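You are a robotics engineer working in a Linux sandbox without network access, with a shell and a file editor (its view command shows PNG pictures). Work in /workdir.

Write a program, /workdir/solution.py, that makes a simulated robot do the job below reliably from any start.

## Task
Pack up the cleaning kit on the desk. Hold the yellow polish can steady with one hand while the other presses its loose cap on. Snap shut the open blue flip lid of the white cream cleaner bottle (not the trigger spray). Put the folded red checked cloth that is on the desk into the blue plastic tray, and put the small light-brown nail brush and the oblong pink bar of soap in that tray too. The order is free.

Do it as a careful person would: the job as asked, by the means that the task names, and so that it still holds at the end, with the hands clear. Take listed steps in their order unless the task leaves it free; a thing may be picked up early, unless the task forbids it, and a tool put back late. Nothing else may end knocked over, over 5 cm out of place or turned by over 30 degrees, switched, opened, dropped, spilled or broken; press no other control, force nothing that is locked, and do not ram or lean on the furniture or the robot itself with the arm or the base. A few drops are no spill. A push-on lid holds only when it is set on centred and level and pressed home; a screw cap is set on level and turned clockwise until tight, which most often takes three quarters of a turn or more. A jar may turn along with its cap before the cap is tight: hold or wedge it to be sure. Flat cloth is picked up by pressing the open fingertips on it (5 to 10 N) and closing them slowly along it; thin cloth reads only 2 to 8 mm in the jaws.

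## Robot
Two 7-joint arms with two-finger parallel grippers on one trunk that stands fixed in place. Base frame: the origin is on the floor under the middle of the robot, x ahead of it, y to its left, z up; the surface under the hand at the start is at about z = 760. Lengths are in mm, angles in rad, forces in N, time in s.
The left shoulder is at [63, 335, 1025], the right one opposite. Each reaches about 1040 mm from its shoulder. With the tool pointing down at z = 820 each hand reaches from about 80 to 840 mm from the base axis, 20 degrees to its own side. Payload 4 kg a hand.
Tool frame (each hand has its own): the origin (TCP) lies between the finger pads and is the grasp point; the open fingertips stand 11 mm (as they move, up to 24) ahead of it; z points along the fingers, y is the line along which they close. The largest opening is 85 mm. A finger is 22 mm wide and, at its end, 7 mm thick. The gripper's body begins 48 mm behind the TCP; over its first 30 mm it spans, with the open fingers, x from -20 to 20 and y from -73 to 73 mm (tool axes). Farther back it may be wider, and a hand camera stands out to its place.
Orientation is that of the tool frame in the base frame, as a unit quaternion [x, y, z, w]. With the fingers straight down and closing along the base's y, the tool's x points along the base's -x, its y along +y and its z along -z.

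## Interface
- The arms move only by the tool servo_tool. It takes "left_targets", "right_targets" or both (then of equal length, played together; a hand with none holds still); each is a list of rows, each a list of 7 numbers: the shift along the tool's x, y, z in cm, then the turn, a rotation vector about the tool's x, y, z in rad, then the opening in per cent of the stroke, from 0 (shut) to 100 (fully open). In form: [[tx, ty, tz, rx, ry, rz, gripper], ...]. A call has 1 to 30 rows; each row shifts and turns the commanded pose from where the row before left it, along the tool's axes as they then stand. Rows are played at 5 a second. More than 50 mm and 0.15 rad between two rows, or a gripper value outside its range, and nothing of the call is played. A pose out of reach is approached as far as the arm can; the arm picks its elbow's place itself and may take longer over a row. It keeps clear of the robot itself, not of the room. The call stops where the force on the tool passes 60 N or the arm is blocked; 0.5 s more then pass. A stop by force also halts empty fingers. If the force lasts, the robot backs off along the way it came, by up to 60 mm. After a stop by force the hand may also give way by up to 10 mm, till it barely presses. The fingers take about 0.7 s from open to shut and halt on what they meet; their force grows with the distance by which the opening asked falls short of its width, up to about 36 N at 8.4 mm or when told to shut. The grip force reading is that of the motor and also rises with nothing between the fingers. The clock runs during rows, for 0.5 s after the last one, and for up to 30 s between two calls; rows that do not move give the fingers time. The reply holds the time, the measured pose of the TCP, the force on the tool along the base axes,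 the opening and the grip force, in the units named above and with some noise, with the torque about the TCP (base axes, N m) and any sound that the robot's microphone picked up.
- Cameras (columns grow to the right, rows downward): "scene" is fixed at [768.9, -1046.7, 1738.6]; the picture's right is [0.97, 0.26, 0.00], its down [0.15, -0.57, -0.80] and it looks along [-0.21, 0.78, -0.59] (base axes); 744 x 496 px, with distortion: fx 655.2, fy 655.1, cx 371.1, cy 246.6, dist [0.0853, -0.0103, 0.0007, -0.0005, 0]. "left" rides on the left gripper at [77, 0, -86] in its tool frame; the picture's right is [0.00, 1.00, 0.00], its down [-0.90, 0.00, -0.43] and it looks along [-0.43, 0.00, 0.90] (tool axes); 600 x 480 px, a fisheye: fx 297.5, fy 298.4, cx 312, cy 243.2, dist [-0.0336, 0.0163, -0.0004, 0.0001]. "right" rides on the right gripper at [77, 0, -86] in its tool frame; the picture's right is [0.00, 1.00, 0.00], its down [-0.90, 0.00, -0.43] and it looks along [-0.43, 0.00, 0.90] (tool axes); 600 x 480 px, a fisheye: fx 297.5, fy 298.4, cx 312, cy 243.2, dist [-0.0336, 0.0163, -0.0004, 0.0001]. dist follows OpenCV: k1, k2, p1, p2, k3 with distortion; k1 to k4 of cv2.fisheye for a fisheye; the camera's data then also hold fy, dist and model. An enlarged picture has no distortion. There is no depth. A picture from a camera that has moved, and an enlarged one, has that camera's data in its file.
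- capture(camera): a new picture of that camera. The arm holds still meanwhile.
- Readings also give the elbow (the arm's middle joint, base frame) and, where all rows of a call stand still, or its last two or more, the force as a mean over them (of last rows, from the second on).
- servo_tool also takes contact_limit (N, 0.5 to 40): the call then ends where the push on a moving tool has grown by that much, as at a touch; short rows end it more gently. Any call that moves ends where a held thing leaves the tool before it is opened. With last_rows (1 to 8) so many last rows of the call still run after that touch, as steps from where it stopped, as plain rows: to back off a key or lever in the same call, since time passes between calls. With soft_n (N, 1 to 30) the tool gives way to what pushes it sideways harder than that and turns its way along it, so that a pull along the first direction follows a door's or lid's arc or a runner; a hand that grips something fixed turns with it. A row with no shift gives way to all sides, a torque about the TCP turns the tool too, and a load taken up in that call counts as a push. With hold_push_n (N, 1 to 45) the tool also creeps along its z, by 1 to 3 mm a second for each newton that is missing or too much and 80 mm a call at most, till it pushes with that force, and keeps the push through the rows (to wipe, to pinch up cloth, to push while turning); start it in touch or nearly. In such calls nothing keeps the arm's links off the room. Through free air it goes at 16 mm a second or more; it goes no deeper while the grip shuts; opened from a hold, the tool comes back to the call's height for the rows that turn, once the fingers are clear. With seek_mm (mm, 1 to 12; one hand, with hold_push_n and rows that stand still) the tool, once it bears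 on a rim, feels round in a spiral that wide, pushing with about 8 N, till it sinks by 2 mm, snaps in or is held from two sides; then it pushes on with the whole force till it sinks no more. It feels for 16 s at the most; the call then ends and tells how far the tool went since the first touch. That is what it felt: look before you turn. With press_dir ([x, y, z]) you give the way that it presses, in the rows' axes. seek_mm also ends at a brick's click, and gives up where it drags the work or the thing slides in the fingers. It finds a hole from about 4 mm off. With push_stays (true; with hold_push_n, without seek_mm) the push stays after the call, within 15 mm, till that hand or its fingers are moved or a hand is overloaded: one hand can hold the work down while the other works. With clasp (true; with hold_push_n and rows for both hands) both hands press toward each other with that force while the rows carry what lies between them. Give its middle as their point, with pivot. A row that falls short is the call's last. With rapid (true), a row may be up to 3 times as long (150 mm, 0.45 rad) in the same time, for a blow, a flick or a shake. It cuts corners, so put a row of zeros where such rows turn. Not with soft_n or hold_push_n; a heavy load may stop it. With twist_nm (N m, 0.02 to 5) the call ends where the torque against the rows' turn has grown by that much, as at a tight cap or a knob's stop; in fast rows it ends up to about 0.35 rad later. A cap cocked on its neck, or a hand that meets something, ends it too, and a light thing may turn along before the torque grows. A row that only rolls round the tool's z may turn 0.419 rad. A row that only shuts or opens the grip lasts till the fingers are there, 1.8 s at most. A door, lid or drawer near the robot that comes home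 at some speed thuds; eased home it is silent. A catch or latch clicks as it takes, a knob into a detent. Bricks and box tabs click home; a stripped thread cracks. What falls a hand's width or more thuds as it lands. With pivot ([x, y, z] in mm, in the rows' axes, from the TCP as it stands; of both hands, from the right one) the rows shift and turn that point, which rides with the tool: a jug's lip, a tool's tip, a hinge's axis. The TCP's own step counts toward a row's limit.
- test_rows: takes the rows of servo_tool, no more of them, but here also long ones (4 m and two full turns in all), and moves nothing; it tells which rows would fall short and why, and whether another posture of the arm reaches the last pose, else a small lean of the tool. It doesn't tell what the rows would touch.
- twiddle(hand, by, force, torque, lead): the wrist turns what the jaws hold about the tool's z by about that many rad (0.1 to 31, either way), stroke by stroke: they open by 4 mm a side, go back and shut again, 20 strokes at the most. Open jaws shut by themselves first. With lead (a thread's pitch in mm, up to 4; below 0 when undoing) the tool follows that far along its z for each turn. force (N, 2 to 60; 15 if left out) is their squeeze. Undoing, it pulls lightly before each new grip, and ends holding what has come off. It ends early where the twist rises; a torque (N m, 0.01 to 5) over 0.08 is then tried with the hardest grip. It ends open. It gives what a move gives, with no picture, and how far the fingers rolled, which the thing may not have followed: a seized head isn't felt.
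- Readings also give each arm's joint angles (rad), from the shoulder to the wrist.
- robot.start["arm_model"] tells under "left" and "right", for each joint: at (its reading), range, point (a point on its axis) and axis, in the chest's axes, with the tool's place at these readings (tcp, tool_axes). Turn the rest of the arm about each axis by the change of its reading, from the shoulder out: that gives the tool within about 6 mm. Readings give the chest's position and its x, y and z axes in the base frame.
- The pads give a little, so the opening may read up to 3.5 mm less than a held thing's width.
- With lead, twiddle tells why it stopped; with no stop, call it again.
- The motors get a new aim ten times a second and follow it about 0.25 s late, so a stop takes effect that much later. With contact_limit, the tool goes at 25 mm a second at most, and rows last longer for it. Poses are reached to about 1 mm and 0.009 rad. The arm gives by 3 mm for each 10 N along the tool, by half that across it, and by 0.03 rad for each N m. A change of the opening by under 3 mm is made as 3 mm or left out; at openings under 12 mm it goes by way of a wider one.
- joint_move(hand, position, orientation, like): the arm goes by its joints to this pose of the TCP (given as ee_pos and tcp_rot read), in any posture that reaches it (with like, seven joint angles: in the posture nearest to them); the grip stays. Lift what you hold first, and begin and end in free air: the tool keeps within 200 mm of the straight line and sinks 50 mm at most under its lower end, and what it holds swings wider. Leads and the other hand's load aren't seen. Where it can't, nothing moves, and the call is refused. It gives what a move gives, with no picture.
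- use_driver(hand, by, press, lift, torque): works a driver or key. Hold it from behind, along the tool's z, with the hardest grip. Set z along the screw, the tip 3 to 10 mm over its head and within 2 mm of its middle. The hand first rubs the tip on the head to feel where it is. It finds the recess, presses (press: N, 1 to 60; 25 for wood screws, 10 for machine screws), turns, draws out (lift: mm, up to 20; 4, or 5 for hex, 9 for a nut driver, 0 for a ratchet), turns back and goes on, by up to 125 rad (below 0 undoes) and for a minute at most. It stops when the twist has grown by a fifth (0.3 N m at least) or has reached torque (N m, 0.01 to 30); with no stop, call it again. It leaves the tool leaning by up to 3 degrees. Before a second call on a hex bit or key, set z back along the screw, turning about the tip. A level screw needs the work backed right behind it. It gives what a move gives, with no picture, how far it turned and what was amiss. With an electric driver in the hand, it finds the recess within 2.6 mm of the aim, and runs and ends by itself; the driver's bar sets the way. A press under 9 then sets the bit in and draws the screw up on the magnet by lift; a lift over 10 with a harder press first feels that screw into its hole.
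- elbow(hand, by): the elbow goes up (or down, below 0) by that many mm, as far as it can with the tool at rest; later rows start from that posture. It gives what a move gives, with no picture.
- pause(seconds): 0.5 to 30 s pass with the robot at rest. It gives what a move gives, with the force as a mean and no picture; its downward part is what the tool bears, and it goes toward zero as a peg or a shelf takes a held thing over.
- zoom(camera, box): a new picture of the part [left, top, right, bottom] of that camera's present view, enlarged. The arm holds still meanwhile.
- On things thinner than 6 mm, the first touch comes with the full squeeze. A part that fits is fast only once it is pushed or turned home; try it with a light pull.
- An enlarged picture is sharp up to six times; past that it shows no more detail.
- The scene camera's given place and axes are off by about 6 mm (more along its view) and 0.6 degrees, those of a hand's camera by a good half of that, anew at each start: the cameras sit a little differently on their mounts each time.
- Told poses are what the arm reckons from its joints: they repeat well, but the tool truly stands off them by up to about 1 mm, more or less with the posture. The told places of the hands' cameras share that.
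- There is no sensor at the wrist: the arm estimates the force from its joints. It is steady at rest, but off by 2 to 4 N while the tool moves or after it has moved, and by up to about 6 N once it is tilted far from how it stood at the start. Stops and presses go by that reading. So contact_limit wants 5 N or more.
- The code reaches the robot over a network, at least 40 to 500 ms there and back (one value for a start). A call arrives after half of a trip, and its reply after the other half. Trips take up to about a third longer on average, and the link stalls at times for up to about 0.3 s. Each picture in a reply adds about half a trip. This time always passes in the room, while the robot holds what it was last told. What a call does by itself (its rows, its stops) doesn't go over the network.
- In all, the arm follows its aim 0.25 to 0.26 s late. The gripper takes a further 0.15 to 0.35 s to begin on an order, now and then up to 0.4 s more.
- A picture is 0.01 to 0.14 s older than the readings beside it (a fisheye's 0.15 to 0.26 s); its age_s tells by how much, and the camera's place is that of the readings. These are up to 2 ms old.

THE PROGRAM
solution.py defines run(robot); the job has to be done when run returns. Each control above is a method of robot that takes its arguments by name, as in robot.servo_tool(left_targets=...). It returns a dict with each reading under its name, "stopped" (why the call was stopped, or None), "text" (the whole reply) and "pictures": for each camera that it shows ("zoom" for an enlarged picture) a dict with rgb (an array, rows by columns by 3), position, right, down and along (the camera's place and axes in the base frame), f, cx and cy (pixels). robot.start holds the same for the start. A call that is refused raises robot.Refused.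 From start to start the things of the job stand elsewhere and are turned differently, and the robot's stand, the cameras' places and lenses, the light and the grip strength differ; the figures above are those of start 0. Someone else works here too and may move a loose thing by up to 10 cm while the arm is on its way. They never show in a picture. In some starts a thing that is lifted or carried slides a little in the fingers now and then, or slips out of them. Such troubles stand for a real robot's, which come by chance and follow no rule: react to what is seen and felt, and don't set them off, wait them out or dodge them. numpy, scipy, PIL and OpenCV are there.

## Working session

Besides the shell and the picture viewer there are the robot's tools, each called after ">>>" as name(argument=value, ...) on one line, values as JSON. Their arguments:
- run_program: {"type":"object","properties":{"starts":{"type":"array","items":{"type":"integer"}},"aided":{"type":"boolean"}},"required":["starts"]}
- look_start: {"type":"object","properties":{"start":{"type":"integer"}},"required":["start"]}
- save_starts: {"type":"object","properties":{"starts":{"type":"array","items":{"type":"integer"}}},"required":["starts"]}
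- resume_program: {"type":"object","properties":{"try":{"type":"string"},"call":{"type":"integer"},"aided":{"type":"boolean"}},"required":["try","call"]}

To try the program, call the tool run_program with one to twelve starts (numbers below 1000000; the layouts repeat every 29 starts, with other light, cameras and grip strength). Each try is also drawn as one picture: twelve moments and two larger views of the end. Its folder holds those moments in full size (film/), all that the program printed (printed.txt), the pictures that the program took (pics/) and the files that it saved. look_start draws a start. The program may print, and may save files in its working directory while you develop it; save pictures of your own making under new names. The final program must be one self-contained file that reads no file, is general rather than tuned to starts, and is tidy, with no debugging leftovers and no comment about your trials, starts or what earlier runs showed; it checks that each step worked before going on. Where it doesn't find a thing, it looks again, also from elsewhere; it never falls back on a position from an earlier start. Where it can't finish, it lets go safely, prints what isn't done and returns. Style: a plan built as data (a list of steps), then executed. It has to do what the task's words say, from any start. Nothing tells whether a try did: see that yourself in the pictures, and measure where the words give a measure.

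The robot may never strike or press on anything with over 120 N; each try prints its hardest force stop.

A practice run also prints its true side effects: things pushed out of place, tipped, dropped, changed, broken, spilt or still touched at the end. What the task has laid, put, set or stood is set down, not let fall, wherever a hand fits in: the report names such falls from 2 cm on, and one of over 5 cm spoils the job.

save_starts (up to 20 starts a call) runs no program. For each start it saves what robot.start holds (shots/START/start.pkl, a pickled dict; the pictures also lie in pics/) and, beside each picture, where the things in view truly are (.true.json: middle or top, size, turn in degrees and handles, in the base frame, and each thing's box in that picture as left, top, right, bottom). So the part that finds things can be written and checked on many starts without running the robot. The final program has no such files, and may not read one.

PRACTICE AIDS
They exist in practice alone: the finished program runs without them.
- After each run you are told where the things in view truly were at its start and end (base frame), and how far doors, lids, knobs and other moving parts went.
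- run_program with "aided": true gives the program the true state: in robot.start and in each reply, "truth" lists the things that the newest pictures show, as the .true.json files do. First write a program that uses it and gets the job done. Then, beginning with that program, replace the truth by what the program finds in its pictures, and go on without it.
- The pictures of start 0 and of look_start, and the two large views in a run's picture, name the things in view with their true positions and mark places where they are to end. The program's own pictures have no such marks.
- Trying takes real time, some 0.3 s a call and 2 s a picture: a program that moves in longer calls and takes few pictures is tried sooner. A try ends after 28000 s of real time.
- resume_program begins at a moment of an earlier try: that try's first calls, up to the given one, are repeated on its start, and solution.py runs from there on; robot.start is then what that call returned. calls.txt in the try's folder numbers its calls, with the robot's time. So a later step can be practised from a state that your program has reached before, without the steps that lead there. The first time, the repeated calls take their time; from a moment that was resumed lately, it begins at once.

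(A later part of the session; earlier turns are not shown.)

View /workdir/view/sc2.png

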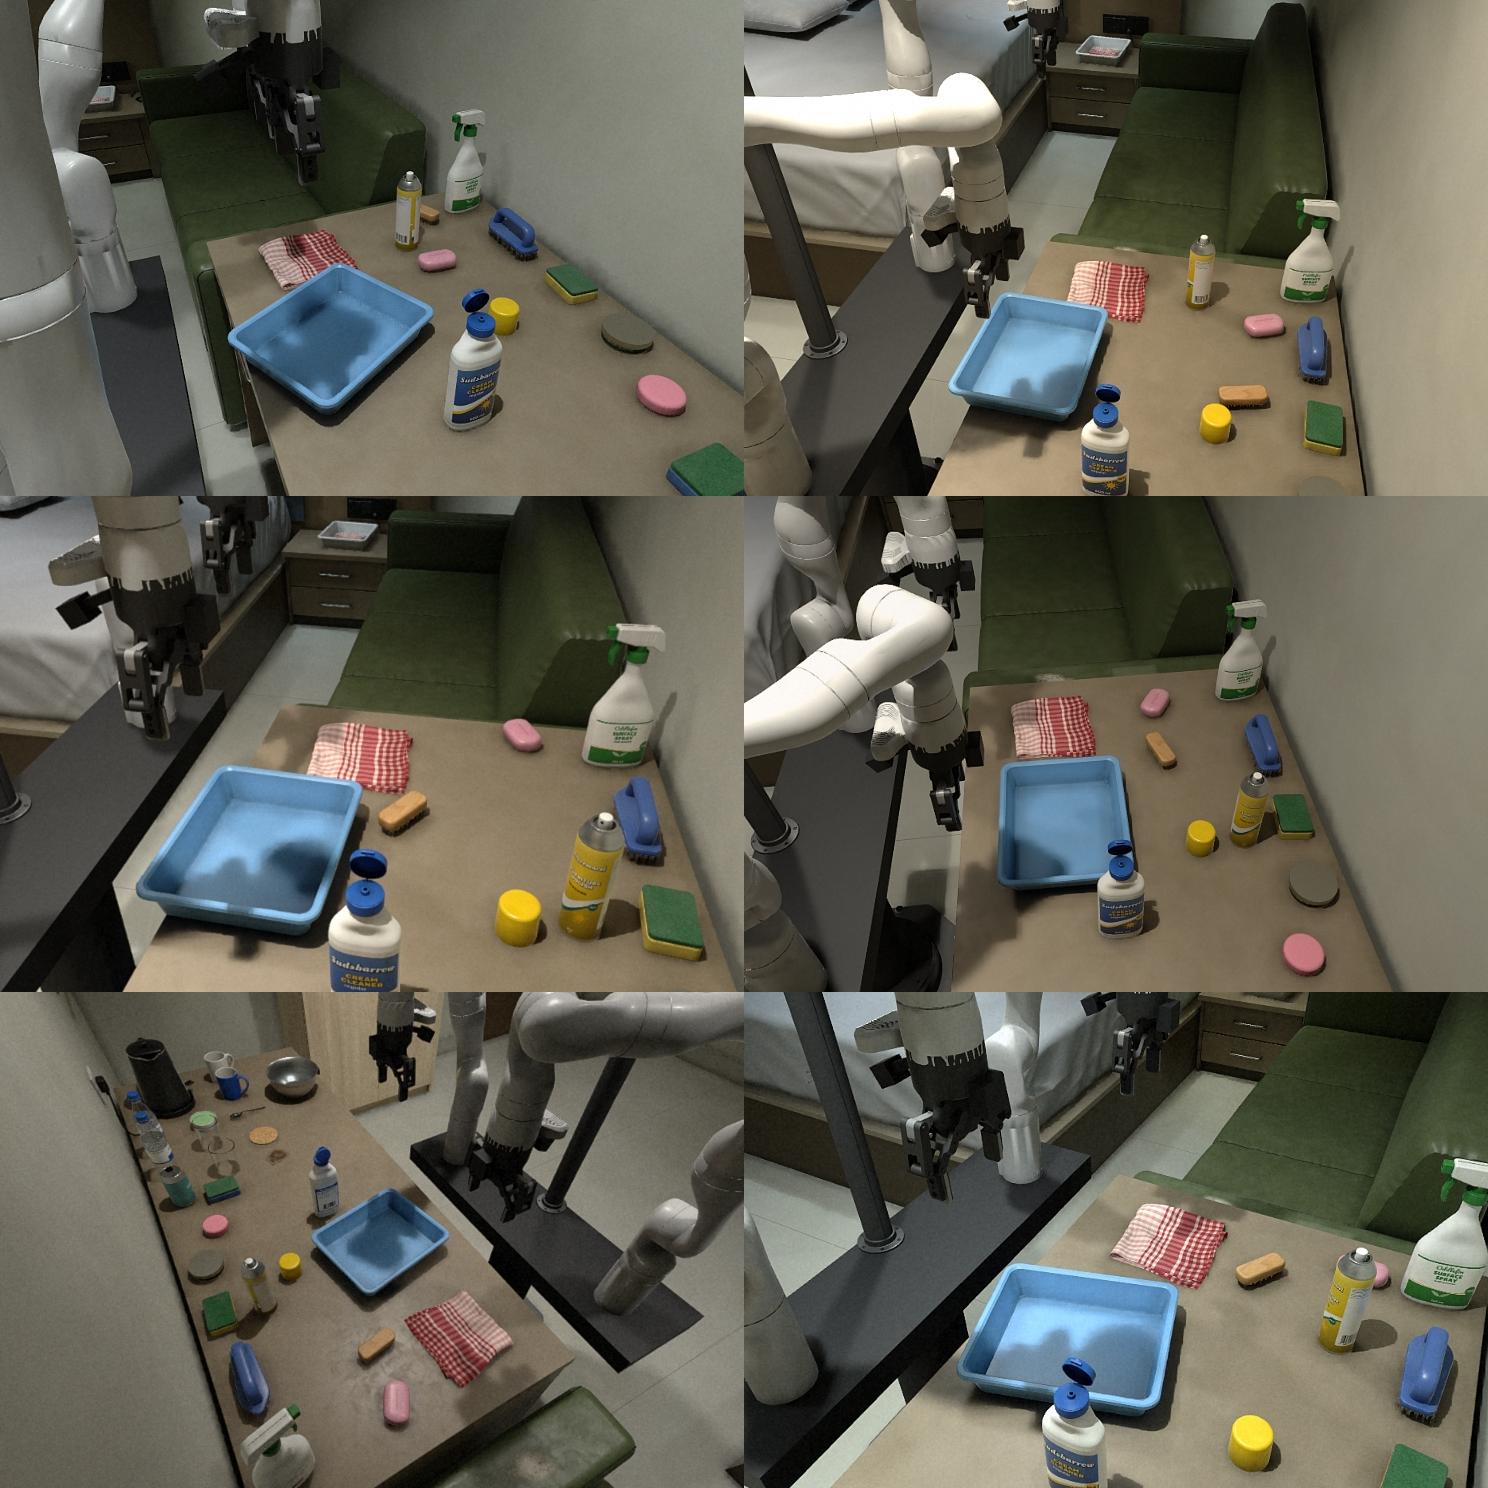

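```bash
mkdir -p /workdir/dev; cd /workdir; cat > dev/lib0.py <<'E'
import numpy as np, cv2, pickle, math
from scipy.spatial.transform import Rotation as Rot
def unit(v):
    v=np.asarray(v,float); return v/np.linalg.norm(v)
def frame(azim,tilt,roll=0.0):
    """tool leaning outward by tilt toward azim; roll 0 has the camera on the outer/upper side"""
    a,t=math.radians(azim),math.radians(tilt)
    z=np.array([math.sin(t)*math.cos(a),math.sin(t)*math.sin(a),-math.cos(t)])
    x=np.array([math.cos(t)*math.cos(a),math.cos(t)*math.sin(a),math.sin(t)])
    R=np.column_stack([x,np.cross(z,x),z])
    return R@Rot.from_rotvec([0,0,math.radians(roll)]).as_matrix()
class Cam:
    def __init__(s,p):
        s.rgb=p.get('rgb'); s.o=np.array(p['position'],float)
        R=np.array([p['right'],p['down'],p['along']],float); u,_,v=np.linalg.svd(R); s.R=u@v
        s.f=np.array([p['f'],p.get('fy',p['f'])]); s.c=np.array([p['cx'],p['cy']])
        s.model=p.get('model'); s.dist=np.array(p.get('dist',[0]*5),float)
    def px(s,P):
        P=np.asarray(P,float); q=(P-s.o)@s.R.T
        if s.model=='fisheye':
            r=np.hypot(q[...,0],q[...,1])+1e-9; t=np.arctan2(r,q[...,2]); k=s.dist; t2=t*t
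            d=t*(1+t2*(k[0]+t2*(k[1]+t2*(k[2]+t2*k[3])))); n=q[...,:2]*(d/r)[...,None]
        else:
            n=q[...,:2]/np.maximum(q[...,2:],1e-3)
            if s.model=='radial':
                k1,k2,p1,p2,k3=s.dist; x,y=n[...,0],n[...,1]; r2=np.minimum(x*x+y*y,3); g=1+r2*(k1+r2*(k2+r2*k3))
                n=np.stack([x*g+2*p1*x*y+p2*(r2+2*x*x),y*g+p1*(r2+2*y*y)+2*p2*x*y],-1)
        return n*s.f+s.c
    def ray(s,uv):
        uv=np.asarray(uv,float); n=(uv-s.c)/s.f
        if s.model=='fisheye':
            d=np.hypot(n[...,0],n[...,1])+1e-9; t=d.copy(); k=s.dist
            for _ in range(8):
                t2=t*t; t=d/(1+t2*(k[0]+t2*(k[1]+t2*(k[2]+t2*k[3]))))
            q=np.concatenate([n*(np.sin(t)/d)[...,None],np.cos(t)[...,None]],-1)
        else:
            if s.model=='radial':
                n=cv2.undistortPoints(n.reshape(-1,1,2),np.eye(3),s.dist).reshape(n.shape)
            q=np.concatenate([n,np.ones_like(n[...,:1])],-1); q/=np.linalg.norm(q,axis=-1,keepdims=True)
        return q@s.R
    def on(s,uv,z):
        d=s.ray(uv); return s.o+d*((z-s.o[2])/d[...,2])[...,None]
class Dev:
    def __init__(s,robot):
        s.r=robot; s.last=dict(robot.start); s.n=0; s.grip={'left':100,'right':100}; s.store={}
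    def pose(s,h):
        return np.array(s.last[h+'_ee_pos'],float),Rot.from_quat(s.last[h+'_tcp_rot']).as_matrix()
    def take(s,r,tag='',show=True):
        s.last.update(r)
        if show: print(tag,'|',{k:v for k,v in r.items() if k not in('pictures','text','truth') and 'chest' not in k and 'elbow' not in k and (tag.split()[0] not in('left','right') or k.startswith(tag.split()[0]) or not k.startswith(('left','right')))}, list(r.get('pictures',{})))
        return r
    def rows(s,h,p,R=None,grip=None,step=40,astep=.13):
        p0,R0=s.pose(h); R=R0 if R is None else R
        if grip is not None: s.grip[h]=grip
        d=np.asarray(p,float)-p0; w=Rot.from_matrix(R0.T@R).as_rotvec()
        n=int(max(1,math.ceil(np.linalg.norm(d)/step),math.ceil(np.linalg.norm(w)/astep)))
        out=[]
        for i in range(n):
            Ri=R0@Rot.from_rotvec(w*i/n).as_matrix()
            out.append([*map(float,Ri.T@d/n/10),*map(float,w/n),float(s.grip[h])])
        return out
    def move(s,h,p,R=None,grip=None,step=40,astep=.13,**kw):
        rows=s.rows(h,p,R,grip,step,astep)
        for i in range(0,len(rows),30):
            r=s.take(s.r.servo_tool(**{h+'_targets':rows[i:i+30]},**kw),f'{h} move {np.round(p,1)}')
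            if r['stopped']: break
        return r
    def still(s,h,n=1,grip=None,**kw):
        if grip is not None: s.grip[h]=grip
        return s.take(s.r.servo_tool(**{h+'_targets':[[0,0,0,0,0,0,float(s.grip[h])]]*n},**kw),f'{h} still')
    def jmove(s,h,p,R,like=None):
        kw={} if like is None else {'like':[float(x) for x in like]}
        return s.take(s.r.joint_move(hand=h,position=[float(x) for x in p],orientation=[float(x) for x in Rot.from_matrix(R).as_quat()],**kw),f'{h} jmove {np.round(p,1)}')
    def cap(s,c):
        r=s.take(s.r.capture(camera=c),'cap',False); return Cam(r['pictures'][c])
    def zoom(s,c,cam,P,half):
        u=cam.px(P); H,W=cam.rgb.shape[:2]; hw=half*W/H
        box=[int(max(0,u[0]-hw)),int(max(0,u[1]-half)),int(min(W,u[0]+hw)),int(min(H,u[1]+half))]
        r=s.take(s.r.zoom(camera=c,box=box),'zoom',False); z=r['pictures']['zoom']
        print('zoom',c,box,{k:(v if k!='rgb' else v.shape) for k,v in z.items()})
        return Cam(z)
    def truth(s,name):
        for t in s.last.get('truth',[]) or []:
            s.store[t['name']]=t
        return s.store.get(name)
E
cat > dev/e1.py <<'E'
def run(robot):
    D=Dev(robot)
    print([x for x in dir(robot) if not x.startswith('_')])
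    print(robot.start.get('truth'))
    sc=Cam(robot.start['pictures']['scene'])
    D.zoom('scene',sc,[682,-107,930],30)
    D.zoom('scene',sc,[570,-350,975],30)
    D.zoom('scene',sc,[755,-200,790],30)
    D.zoom('scene',sc,[362,-283,1290],100)
    r=D.move('right',[450,-283,1195]); print(r['text'])
    r=D.jmove('right',[560,-250,1130],frame(0,30)); print(r['text'])
    c=D.cap('right'); D.cap('scene')
    D.zoom('right',c,[682,-107,930],50)
    D.zoom('right',c,[570,-350,975],50)
    D.zoom('right',c,[755,-200,790],50)
    r=D.jmove('left',[600,200,1130],frame(0,30)); print(r['text'])
    c=D.cap('left'); D.cap('scene')
    print(robot.test_rows(left_targets=[[0,0,40,0,0,0,100]]))
E
cat dev/lib0.py dev/e1.py > solution.py
```

```text
(no output)
```

>>> run_program(starts=[0], aided=true)

```text
start 0: the program ran to its end; ended at 25 s after 15 calls; force stops 0; side effects: none; picture: runs/002_start0/film.png
truly, at the start (base frame, mm): furniture polish can middle [682.0, -107.0, 857.0], turned 76.0 degrees; cream cleaner flip lid middle [570.0, -330.0, 987.0], turned to 80.0 degrees (shut 0.0, open 150.0); checked cloth middle [468.0, 177.0, 765.0], its own corners [[565.0, 81.0, 761.0], [553.0, 81.0, 768.0], [568.0, 123.0, 766.0], [564.0, 98.0, 764.0]], 25% lying open; blue plastic tray middle [443.0, -113.0, 790.0], turned -68.0 degrees; nail brush middle [795.0, 96.0, 777.0], turned 132.0 degrees; bar of soap middle [743.0, 220.0, 775.0], turned -20.0 degrees; cream cleaner middle [570.0, -350.0, 863.0], turned 0.0 degrees
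truly, at the end (base frame, mm): furniture polish can middle [682.0, -107.0, 857.0], turned 76.0 degrees; cream cleaner flip lid middle [570.0, -330.0, 987.0], turned to 80.0 degrees (shut 0.0, open 150.0); checked cloth middle [468.0, 177.0, 765.0], its own corners [[565.0, 81.0, 761.0], [553.0, 81.0, 768.0], [568.0, 123.0, 766.0], [564.0, 98.0, 764.0]], 25% lying open; blue plastic tray middle [443.0, -113.0, 790.0], turned -68.0 degrees; nail brush middle [795.0, 96.0, 777.0], turned 132.0 degrees; bar of soap middle [743.0, 220.0, 775.0], turned -20.0 degrees; cream cleaner middle [570.0, -350.0, 863.0], turned 0.0 degrees; spray bottle trigger middle [894.0, 244.0, 985.0], turned to -0.0 degrees (shut 0.0, open 20.0); lid middle [750.0, -190.0, 786.0], turned 0.0 degrees; spray bottle middle [930.0, 250.0, 895.0], turned 10.0 degrees
truly, parts that move: cream cleaner flip lid turns from 0 (shut) to 150 (open) degrees: 80 at the start, 80 to 80 on the way, 80 at the end; spray bottle trigger turns from 0 (shut) to 20 (open) degrees: -0 at the start, -0 to -0 on the way, -0 at the end
t_tcp_rot: [0.966, -0.001, 0.259, -0.001]
left_force: [1.9, 0.4, -1.0]
left_moment: [0.09, 0.4, -0.04]
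left_width: 85.3
left_finger_force: 0.2
left_joint angles: [0.981, 0.281, 0.892, 1.485, -0.164, 0.96, -0.106]
left_elbow: [134.0, 233.0, 1428.1]
right_ee_pos: [559.7, -250.3, 1129.9]
right_tcp_rot: [0.966, 0.002, 0.257, 0.003]
right_force: [1.1, -1.5, -1.8]
right_moment: [0.16, 0.19, 0.21]
right_width: 85.3
right_finger_force: 0.0
right_joint angles: [0.532, 0.101, 0.344, 1.618, 0.086, 0.92, -0.229]
right_elbow: [101.0, -312.1, 1443.0]
chest position: [-0.0, 0.2, 1024.7]
chest axes: [[1.0, 0.0, 0.0], [0.0, 1.0, 0.0], [0.0, 0.0, 1.0]]
{'stopped': None, 'text': 'every row is in reach', 'every row is in reach': '', 'truth': [{'name': 'furniture polish can', 'centre': [682.0, -107.0, 857.0], 'size': [57.0, 57.0, 195.0], 'yaw': 76.0, 'tilt': 0, 'foot_top_z': [760.0, 955.0]}, {'name': 'cream cleaner flip lid', 'centre': [570.0, -330.0, 987.0], 'handles': [[570.0, -337.0, 1008.0]], 'moves': 'turns', 'axis': [-1.0, 0.0, 0.0], 'pivot': [570.0, -330.0, 967.0], 'now': 80.0, 'shut_open': [0.0, 150.0]}, {'name': 'checked cloth', 'centre': [468.0, 177.0, 765.0], 'corners': [[545.0, 283.0, 762.0], [376.0, 258.0, 767.0], [386.0, 87.0, 763.0], [565.0, 81.0, 761.0]], 'top_z': 787.0, 'own_corners': [[565.0, 81.0, 761.0], [553.0, 81.0, 768.0], [568.0, 123.0, 766.0], [564.0, 98.0, 764.0]], 'lies_open': 0.25}, {'name': 'blue plastic tray', 'centre': [443.0, -113.0, 790.0], 'size': [255.0, 303.0, 60.0], 'yaw': -68.0, 'tilt': 0, 'foot_top_z': [760.0, 820.0]}, {'name': 'nail brush', 'centre': [795.0, 96.0, 777.0], 'size': [95.0, 36.0, 34.0], 'yaw': 132.0, 'tilt': 0, 'foot_top_z': [760.0, 794.0]}, {'name': 'bar of soap', 'centre': [743.0, 220.0, 775.0], 'size': [87.0, 57.0, 30.0], 'yaw': -20.0, 'tilt': 0, 'foot_top_z': [760.0, 790.0]}, {'name': 'cream cleaner', 'centre': [570.0, -350.0, 863.0], 'size':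 [80.0, 46.0, 205.0], 'yaw': 0.0, 'tilt': 0, 'foot_top_z': [760.0, 965.0]}, {'name': 'spray bottle trigger', 'centre': [894.0, 244.0, 985.0], 'handles': [[887.0, 242.0, 980.0]], 'moves': 'turns', 'axis': [0.17, -0.98, 0.0], 'pivot': [898.0, 244.0, 1008.0], 'now': -0.0, 'shut_open': [0.0, 20.0]}, {'name': 'lid', 'centre': [750.0, -190.0, 786.0], 'size': [57.0, 57.0, 52.0], 'yaw': 0.0, 'tilt': 0, 'foot_top_z': [760.0, 812.0]}, {'name': 'spray bottle', 'centre': [930.0, 250.0, 895.0], 'size': [111.0, 58.0, 270.0], 'yaw': 10.0, 'tilt': 0, 'foot_top_z': [760.0, 1030.0]}], 'pictures': {}}
```

```bash
cd /workdir; ls runs/002_start0 runs/002_start0/*/; cut -c1-420 runs/002_start0/printed.txt | grep -v '^left_\|^right_\|^chest' | head -40; cat runs/002_start0/calls.txt | cut -c1-200
cat > mont.py <<'E'
import sys
from PIL import Image
def mont(files,out,cols=3,w=600):
    ims=[Image.open(f).convert('RGB') for f in files]
    ims=[i.resize((w,int(i.height*w/i.width)),Image.LANCZOS) for i in ims]
    h=max(i.height for i in ims); rows=(len(ims)+cols-1)//cols
    W=Image.new('RGB',(w*cols,h*rows))
    for k,i in enumerate(ims): W.paste(i,((k%cols)*w,(k//cols)*h))
    W.save(out)
if __name__=='__main__':
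    mont(sys.argv[4:],sys.argv[1],int(sys.argv[2]),int(sys.argv[3]))
E
python3 mont.py view/a.png 3 600 runs/002_start0/pics/*.png
```

```text
runs/002_start0:
calls.txt
film
film.png
pics
printed.txt
solution.py

runs/002_start0/film/:
00_0s.png
01_0s.png
02_13s.png
03_13s.png
04_14s.png
05_14s.png
06_24s.png
07_24s.png
08_25s.png
09_25s.png
10_25s.png
11_25s.png

runs/002_start0/pics/:
000_left.json
000_left.png
000_right.json
000_right.png
000_scene.json
000_scene.png
001_zoom.json
001_zoom.png
002_zoom.json
002_zoom.png
003_zoom.json
003_zoom.png
004_zoom.json
004_zoom.png
008_right.json
008_right.png
009_scene.json
009_scene.png
010_zoom.json
010_zoom.png
011_zoom.json
011_zoom.png
012_zoom.json
012_zoom.png
015_left.json
015_left.png
016_scene.json
016_scene.png
['Refused', 'start']
[{'name': 'furniture polish can', 'centre': [682.0, -107.0, 857.0], 'size': [57.0, 57.0, 195.0], 'yaw': 76.0, 'tilt': 0, 'foot_top_z': [760.0, 955.0]}, {'name': 'cream cleaner flip lid', 'centre': [570.0, -330.0, 987.0], 'handles': [[570.0, -337.0, 1008.0]], 'moves': 'turns', 'axis': [-1.0, 0.0, 0.0], 'pivot': [570.0, -330.0, 967.0], 'now': 80.0, 'shut_open': [0.0, 150.0]}, {'name': 'checked cloth', 'centre': [468.0,
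zoom scene [410, 268, 500, 328] {'position': array([  768.9, -1046.7,  1738.6]), 'right': array([0.9661, 0.2581, 0.    ]), 'down': array([ 0.1535, -0.5746, -0.8039]), 'along': array([-0.2075,  0.7767, -0.5947]), 'f': 5441.3, 'cx': -323.0, 'cy': -175.8, 'age_s': 0.076, 'rgb': (500, 744, 3)}
zoom scene [318, 332, 408, 392] {'position': array([  768.9, -1046.7,  1738.6]), 'right': array([0.9661, 0.2581, 0.    ]), 'down': array([ 0.1535, -0.5746, -0.8039]), 'along': array([-0.2075,  0.7767, -0.5947]), 'f': 5431.7, 'cx': 438.8, 'cy': -703.2, 'age_s': 0.055, 'rgb': (500, 744, 3)}
zoom scene [436, 364, 526, 424] {'position': array([  768.9, -1046.7,  1738.6]), 'right': array([0.9661, 0.2581, 0.    ]), 'down': array([ 0.1535, -0.5746, -0.8039]), 'along': array([-0.2075,  0.7767, -0.5947]), 'f': 5455.8, 'cx': -536.9, 'cy': -968.6, 'age_s': 0.081, 'rgb': (500, 744, 3)}
zoom scene [84, 48, 384, 248] {'position': array([  768.9, -1046.7,  1738.6]), 'right': array([0.9661, 0.2581, 0.    ]), 'down': array([ 0.1535, -0.5746, -0.8039]), 'along': array([-0.2075,  0.7767, -0.5947]), 'f': 1650.0, 'cx': 711.4, 'cy': 496.6, 'age_s': 0.04, 'rgb': (500, 744, 3)}
right move [ 450 -283 1195] | {'stopped': None, 'clock': 3.5, 'right_ee_pos': [450.5, -282.9, 1195.2], 'right_tcp_rot': [0.001, 1.0, 0.0, -0.003], 'right_force': [-0.7, -1.6, -0.9], 'right_moment': [0.19, -0.13, -0.1], 'right_width': 85.3, 'right_finger_force': 0.2, 'right_joint angles': [2.402, -0.419, 1.754, 1.169, 0.429, 1.868, 2.639], "right joints allow a turn about the tool's z of": [6.109, -0.698]} []
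clock: 3.5
right joints allow a turn about the tool's z of: [6.109, -0.698]
right jmove [ 560 -250 1130] | {'stopped': None, 'clock': 12.8, 'right_ee_pos': [559.7, -250.3, 1129.7], 'right_tcp_rot': [0.966, 0.002, 0.257, 0.003], 'right_force': [1.0, -1.1, -1.4], 'right_moment': [0.16, 0.23, 0.16], 'right_width': 85.3, 'right_finger_force': 0.0, 'right_joint angles': [0.532, 0.101, 0.346, 1.618, 0.086, 0.92, -0.229]} []
clock: 12.8
zoom right [124, 128, 249, 228] {'position': array([ 583.8, -250.4, 1241.7]), 'right': array([ 0.0027, -1.    ,  0.0058]), 'down': array([-0.9971, -0.0031, -0.076 ]), 'along': array([ 0.076 , -0.0056, -0.9971]), 'f': 1033.1, 'cx': 822.2, 'cy': 577.9, 'age_s': 0.192, 'rgb': (600, 600, 3)}
zoom right [353, 229, 478, 329] {'position': array([ 583.8, -250.3, 1241.7]), 'right': array([ 0.0027, -1.    ,  0.0057]), 'down': array([-0.9971, -0.0031, -0.076 ]), 'along': array([ 0.076 , -0.0056, -0.9971]), 'f': 1163.8, 'cx': -161.9, 'cy': 135.0, 'age_s': 0.174, 'rgb': (600, 600, 3)}
zoom right [216, 108, 341, 208] {'position': array([ 583.8, -250.3, 1241.7]), 'right': array([ 0.0027, -1.    ,  0.0058]), 'down': array([-0.9971, -0.0031, -0.076 ]), 'along': array([ 0.076 , -0.0056, -0.9971]), 'f': 1275.4, 'cx': 464.8, 'cy': 702.1, 'age_s': 0.19, 'rgb': (600, 600, 3)}
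left jmove [ 600  200 1130] | {'stopped': None, 'clock': 23.7, 'left_ee_pos': [599.9, 199.7, 1129.8], 'left_tcp_rot': [0.966, -0.001, 0.259, -0.001], 'left_force': [1.9, 0.4, -1.0], 'left_moment': [0.09, 0.4, -0.04], 'left_width': 85.3, 'left_finger_force': 0.2, 'left_joint angles': [0.981, 0.281, 0.892, 1.485, -0.164, 0.96, -0.106]} []
clock: 23.7
{'stopped': None, 'text': 'every row is in reach', 'every row is in reach': '', 'truth': [{'name': 'furniture polish can', 'centre': [682.0, -107.0, 857.0], 'size': [57.0, 57.0, 195.0], 'yaw': 76.0, 'tilt': 0, 'foot_top_z': [760.0, 955.0]}, {'name': 'cream cleaner flip lid', 'centre': [570.0, -330.0, 987.0], 'handles': [[570.0, -337.0, 1008.0]], 'moves': 'turns', 'axis': [-1.0, 0.0, 0.0], 'pivot': [570.0, -330.0, 967
1 0.2 s zoom
2 0.7 s zoom
3 1.2 s zoom
4 1.7 s zoom
5 3.5 s servo_tool
6 12.8 s joint_move
7 13.1 s capture
8 13.7 s capture
9 14.2 s zoom
10 14.7 s zoom
11 15.2 s zoom
12 23.7 s joint_move
13 24.1 s capture
14 24.5 s capture
15 25.0 s test_rows
```

View /workdir/view/a.png

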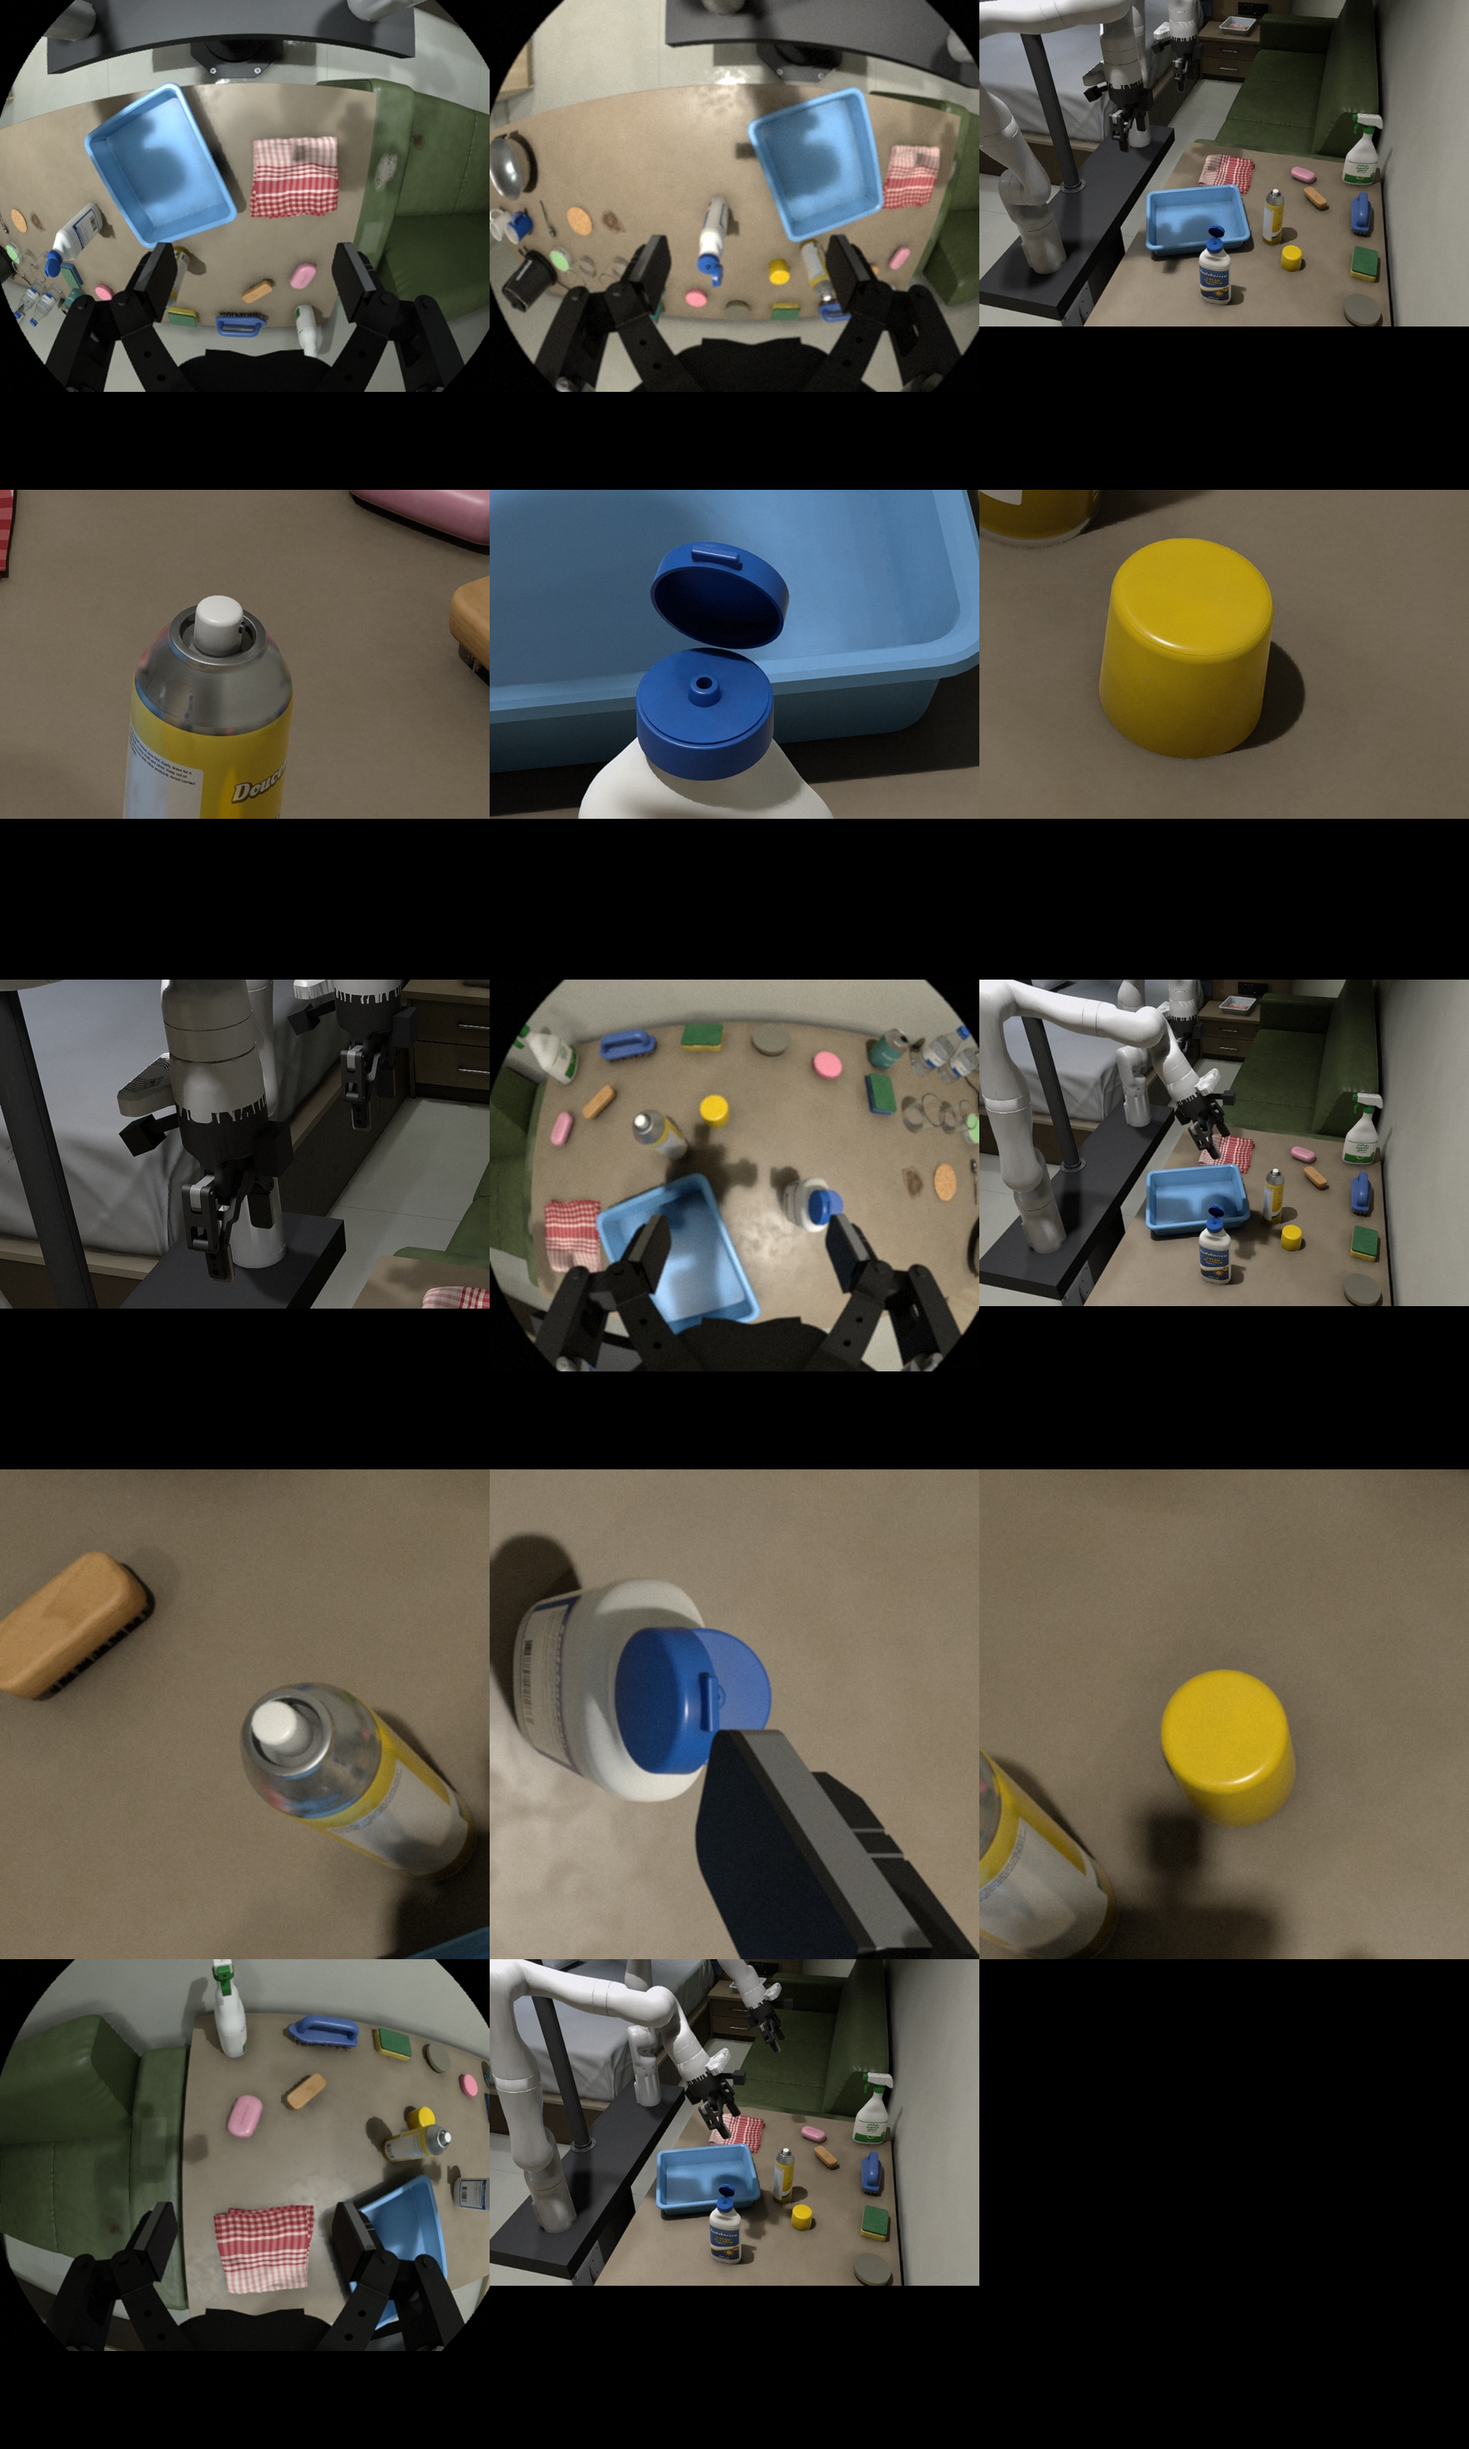

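```bash
cd /workdir
python3 - <<'E'
import re
s=open('dev/lib0.py').read()
s=s.replace("""        if show: print(tag,'|',{k:v for k,v in r.items() if k not in('pictures','text','truth') and 'chest' not in k and 'elbow' not in k and (tag.split()[0] not in('left','right') or k.startswith(tag.split()[0]) or not k.startswith(('left','right')))}, list(r.get('pictures',{})))
""","""        for t in r.get('truth') or []: s.store[t['name']]=t
        if show:
            h=tag.split()[0]
            extra={k:v for k,v in r.items() if k not in('pictures','text','truth','clock') and not k.startswith(('left','right','chest')) and v is not None}
            print(tag,'| t',r['clock'],'p',r[h+'_ee_pos'],'F',r[h+'_force'],'w',r[h+'_width'],r[h+'_finger_force'],('J',np.round(r[h+'_joint angles'],2).tolist()) if s.J else '',extra)
""").replace("s.store={}","s.store={t['name']:t for t in robot.start.get('truth') or []}; s.J=True")
open('dev/lib0.py','w').write(s)
E
cat > dev/e2.py <<'E'
def run(robot):
    D=Dev(robot)
    sc=Cam(robot.start['pictures']['scene'])
    D.jmove('right',[500,-300,1130],frame(0,0),like=[0,0.2,0,1.3,0,1.6,0])
    H=np.array([570,-330,967.])
    def tip(a,r=30):
        a=math.radians(a); e=np.array([0,-math.cos(a),math.sin(a)]); n=np.array([0,math.sin(a),math.cos(a)])
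        return H+r*e+12*n+np.array([0,7,24])
    D.move('right',tip(110)+[0,0,60],grip=0)
    D.move('right',tip(110)); D.J=False
    D.zoom('scene',sc,[570,-350,985],40)
    for a in (100,90,80,70,60,50,40,30,20,10,5):
        D.move('right',tip(a),step=3)
        print('   ',a,D.store['cream cleaner flip lid']['now'],D.store['cream cleaner flip lid']['pivot'],D.store['cream cleaner']['centre'],D.store['cream cleaner']['tilt'])
        if a in(50,10): D.zoom('scene',sc,[570,-350,985],40)
    p=tip(0)
    for dz in (1,-1,-3,-5,-7,-9):
        D.move('right',p+[0,0,dz],step=1)
        print('   ',dz,D.store['cream cleaner flip lid']['now'],D.store['cream cleaner flip lid']['pivot'],D.store['cream cleaner']['centre'],D.store['cream cleaner']['tilt'])
    D.move('right',p+[0,0,80])
    D.zoom('scene',sc,[570,-350,985],40); D.J=True
    D.move('right',[350,-450,1150])
    # cloth
    D.jmove('left',[468,177,1100],frame(0,0),like=[0.3,0.2,0,1.3,0,1.6,0])
    D.cap('left')
    D.move('left',[468,177,810])
    D.move('left',[468,177,765],step=4,contact_limit=6)
    D.still('left',3,hold_push_n=8)
    rows=[[0,0,0,0,0,0,g] for g in np.linspace(95,0,20)]+[[0,0,0,0,0,0,0]]*3
    D.take(robot.servo_tool(left_targets=rows,hold_push_n=8),'left pinch'); D.grip['left']=0
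    D.zoom('scene',sc,[468,177,800],80)
    D.move('left',[468,177,870],step=15)
    D.zoom('scene',sc,[468,177,800],80)
    D.move('left',[468,177,1030],step=15)
    D.zoom('scene',sc,[468,177,900],100); print(D.store['checked cloth'])
    D.cap('left')
    D.move('left',[443,-113,1030],step=20)
    D.move('left',[443,-113,790],step=15,contact_limit=6)
    D.zoom('scene',sc,[443,-113,800],100)
    D.still('left',4,grip=60)
    D.move('left',[443,-113,1030],step=20)
    D.zoom('scene',sc,[443,-113,800],100); print(D.store['checked cloth'])
    D.cap('left')
E
cat dev/lib0.py dev/e2.py > solution.py
```

```text
(no output)
```

>>> run_program(starts=[0], aided=true)

```text
start 0: the program ran to its end; ended at 102 s after 45 calls; force stops 0; side effects: none; picture: runs/003_start0/film.png
truly, at the start (base frame, mm): furniture polish can middle [682.0, -107.0, 857.0], turned 76.0 degrees; cream cleaner flip lid middle [570.0, -330.0, 987.0], turned to 80.0 degrees (shut 0.0, open 150.0); checked cloth middle [468.0, 177.0, 765.0], its own corners [[565.0, 81.0, 761.0], [553.0, 81.0, 768.0], [568.0, 123.0, 766.0], [564.0, 98.0, 764.0]], 25% lying open; blue plastic tray middle [443.0, -113.0, 790.0], turned -68.0 degrees; nail brush middle [795.0, 96.0, 777.0], turned 132.0 degrees; bar of soap middle [743.0, 220.0, 775.0], turned -20.0 degrees; cream cleaner middle [570.0, -350.0, 863.0], turned 0.0 degrees
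truly, at the end (base frame, mm): furniture polish can middle [682.0, -107.0, 857.0], turned 76.0 degrees; cream cleaner flip lid middle [570.0, -350.0, 970.0], turned to -0.0 degrees (shut 0.0, open 150.0); checked cloth middle [444.0, -113.0, 778.0], its own corners [[545.0, -105.0, 769.0], [503.0, -156.0, 767.0], [521.0, -182.0, 784.0], [512.0, -195.0, 770.0]], 19% lying open; blue plastic tray middle [443.0, -113.0, 790.0], turned -68.0 degrees; nail brush middle [795.0, 96.0, 777.0], turned 132.0 degrees; bar of soap middle [743.0, 220.0, 775.0], turned -20.0 degrees; cream cleaner middle [570.0, -350.0, 863.0], turned 0.0 degrees; lid middle [750.0, -190.0, 786.0], turned 0.0 degrees
truly, parts that move: cream cleaner flip lid turns from 0 (shut) to 150 (open) degrees: 80 at the start, -0 to 80 on the way, -0 at the end; spray bottle trigger turns from 0 (shut) to 20 (open) degrees: -0 at the start, -0 to -0 on the way, -0 at the end
p [468.2, 177.2, 1030.7] F [3.7, 0.0, -1.9] w 7.6 12.8 ('J', [0.47, 0.32, 0.15, 1.52, -0.05, 1.3, -0.31]) {}
zoom scene [231, 114, 531, 314] {'position': array([  768.9, -1046.7,  1738.6]), 'right': array([0.9661, 0.2581, 0.    ]), 'down': array([ 0.1535, -0.5746, -0.8039]), 'along': array([-0.2075,  0.7767, -0.5947]), 'f': 1632.2, 'cx': 347.4, 'cy': 330.9, 'age_s': 0.035, 'rgb': (500, 744, 3)}
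{'name': 'checked cloth', 'centre': [470.0, 181.0, 990.0], 'corners': [[521.0, 238.0, 945.0], [401.0, 238.0, 990.0], [416.0, 114.0, 958.0], [553.0, 144.0, 977.0]], 'top_z': 1038.0, 'own_corners': [[541.0, 154.0, 917.0], [528.0, 151.0, 930.0], [553.0, 144.0, 977.0], [546.0, 135.0, 959.0]], 'lies_open': 0.11}
left move [ 443 -113 1030] | t 84.2 p [442.3, -112.7, 1030.4] F [0.7, 0.5, -1.8] w 7.6 12.5 ('J', [0.89, 0.7, 0.07, 0.9, -0.04, 1.55, -0.83]) {}
left move [ 443 -113  790] | t 94.8 p [442.4, -112.3, 797.6] F [0.6, 0.4, 1.5] w 7.6 12.9 ('J', [0.9, 0.89, 0.08, 1.3, -0.08, 0.95, -0.8]) {'stopped': "stopped in row 17 (left hand): the force on the tool changed by as much as was asked; the commanded pose now lies on the row's line, as far along as the tool got", 'stopped in row 17 (left hand)': "the force on the tool changed by as much as was asked; the commanded pose now lies on the row's line, as far along as the tool got"}
zoom scene [185, 228, 485, 428] {'position': array([  768.9, -1046.7,  1738.6]), 'right': array([0.9661, 0.2581, 0.    ]), 'down': array([ 0.1535, -0.5746, -0.8039]), 'along': array([-0.2075,  0.7767, -0.5947]), 'f': 1634.0, 'cx': 460.7, 'cy': 48.6, 'age_s': 0.041, 'rgb': (500, 744, 3)}
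left still | t 97.5 p [442.3, -112.1, 797.8] F [0.5, 0.5, -0.1] w 51.1 0.2 ('J', [0.9, 0.89, 0.08, 1.3, -0.08, 0.95, -0.8]) {}
left move [ 443 -113 1030] | t 100.8 p [444.1, -113.6, 1028.9] F [1.0, -0.7, -1.9] w 51.1 0.1 ('J', [0.89, 0.7, 0.09, 0.9, -0.06, 1.54, -0.82]) {}
zoom scene [185, 228, 485, 428] {'position': array([  768.9, -1046.7,  1738.6]), 'right': array([0.9661, 0.2581, 0.    ]), 'down': array([ 0.1535, -0.5746, -0.8039]), 'along': array([-0.2075,  0.7767, -0.5947]), 'f': 1634.0, 'cx': 460.7, 'cy': 48.6, 'age_s': 0.051, 'rgb': (500, 744, 3)}
{'name': 'checked cloth', 'centre': [444.0, -113.0, 778.0], 'corners': [[521.0, -25.0, 767.0], [372.0, -32.0, 774.0], [379.0, -197.0, 771.0], [512.0, -195.0, 770.0]], 'top_z': 807.0, 'own_corners': [[545.0, -105.0, 769.0], [503.0, -156.0, 767.0], [521.0, -182.0, 784.0], [512.0, -195.0, 770.0]], 'lies_open': 0.19}
```

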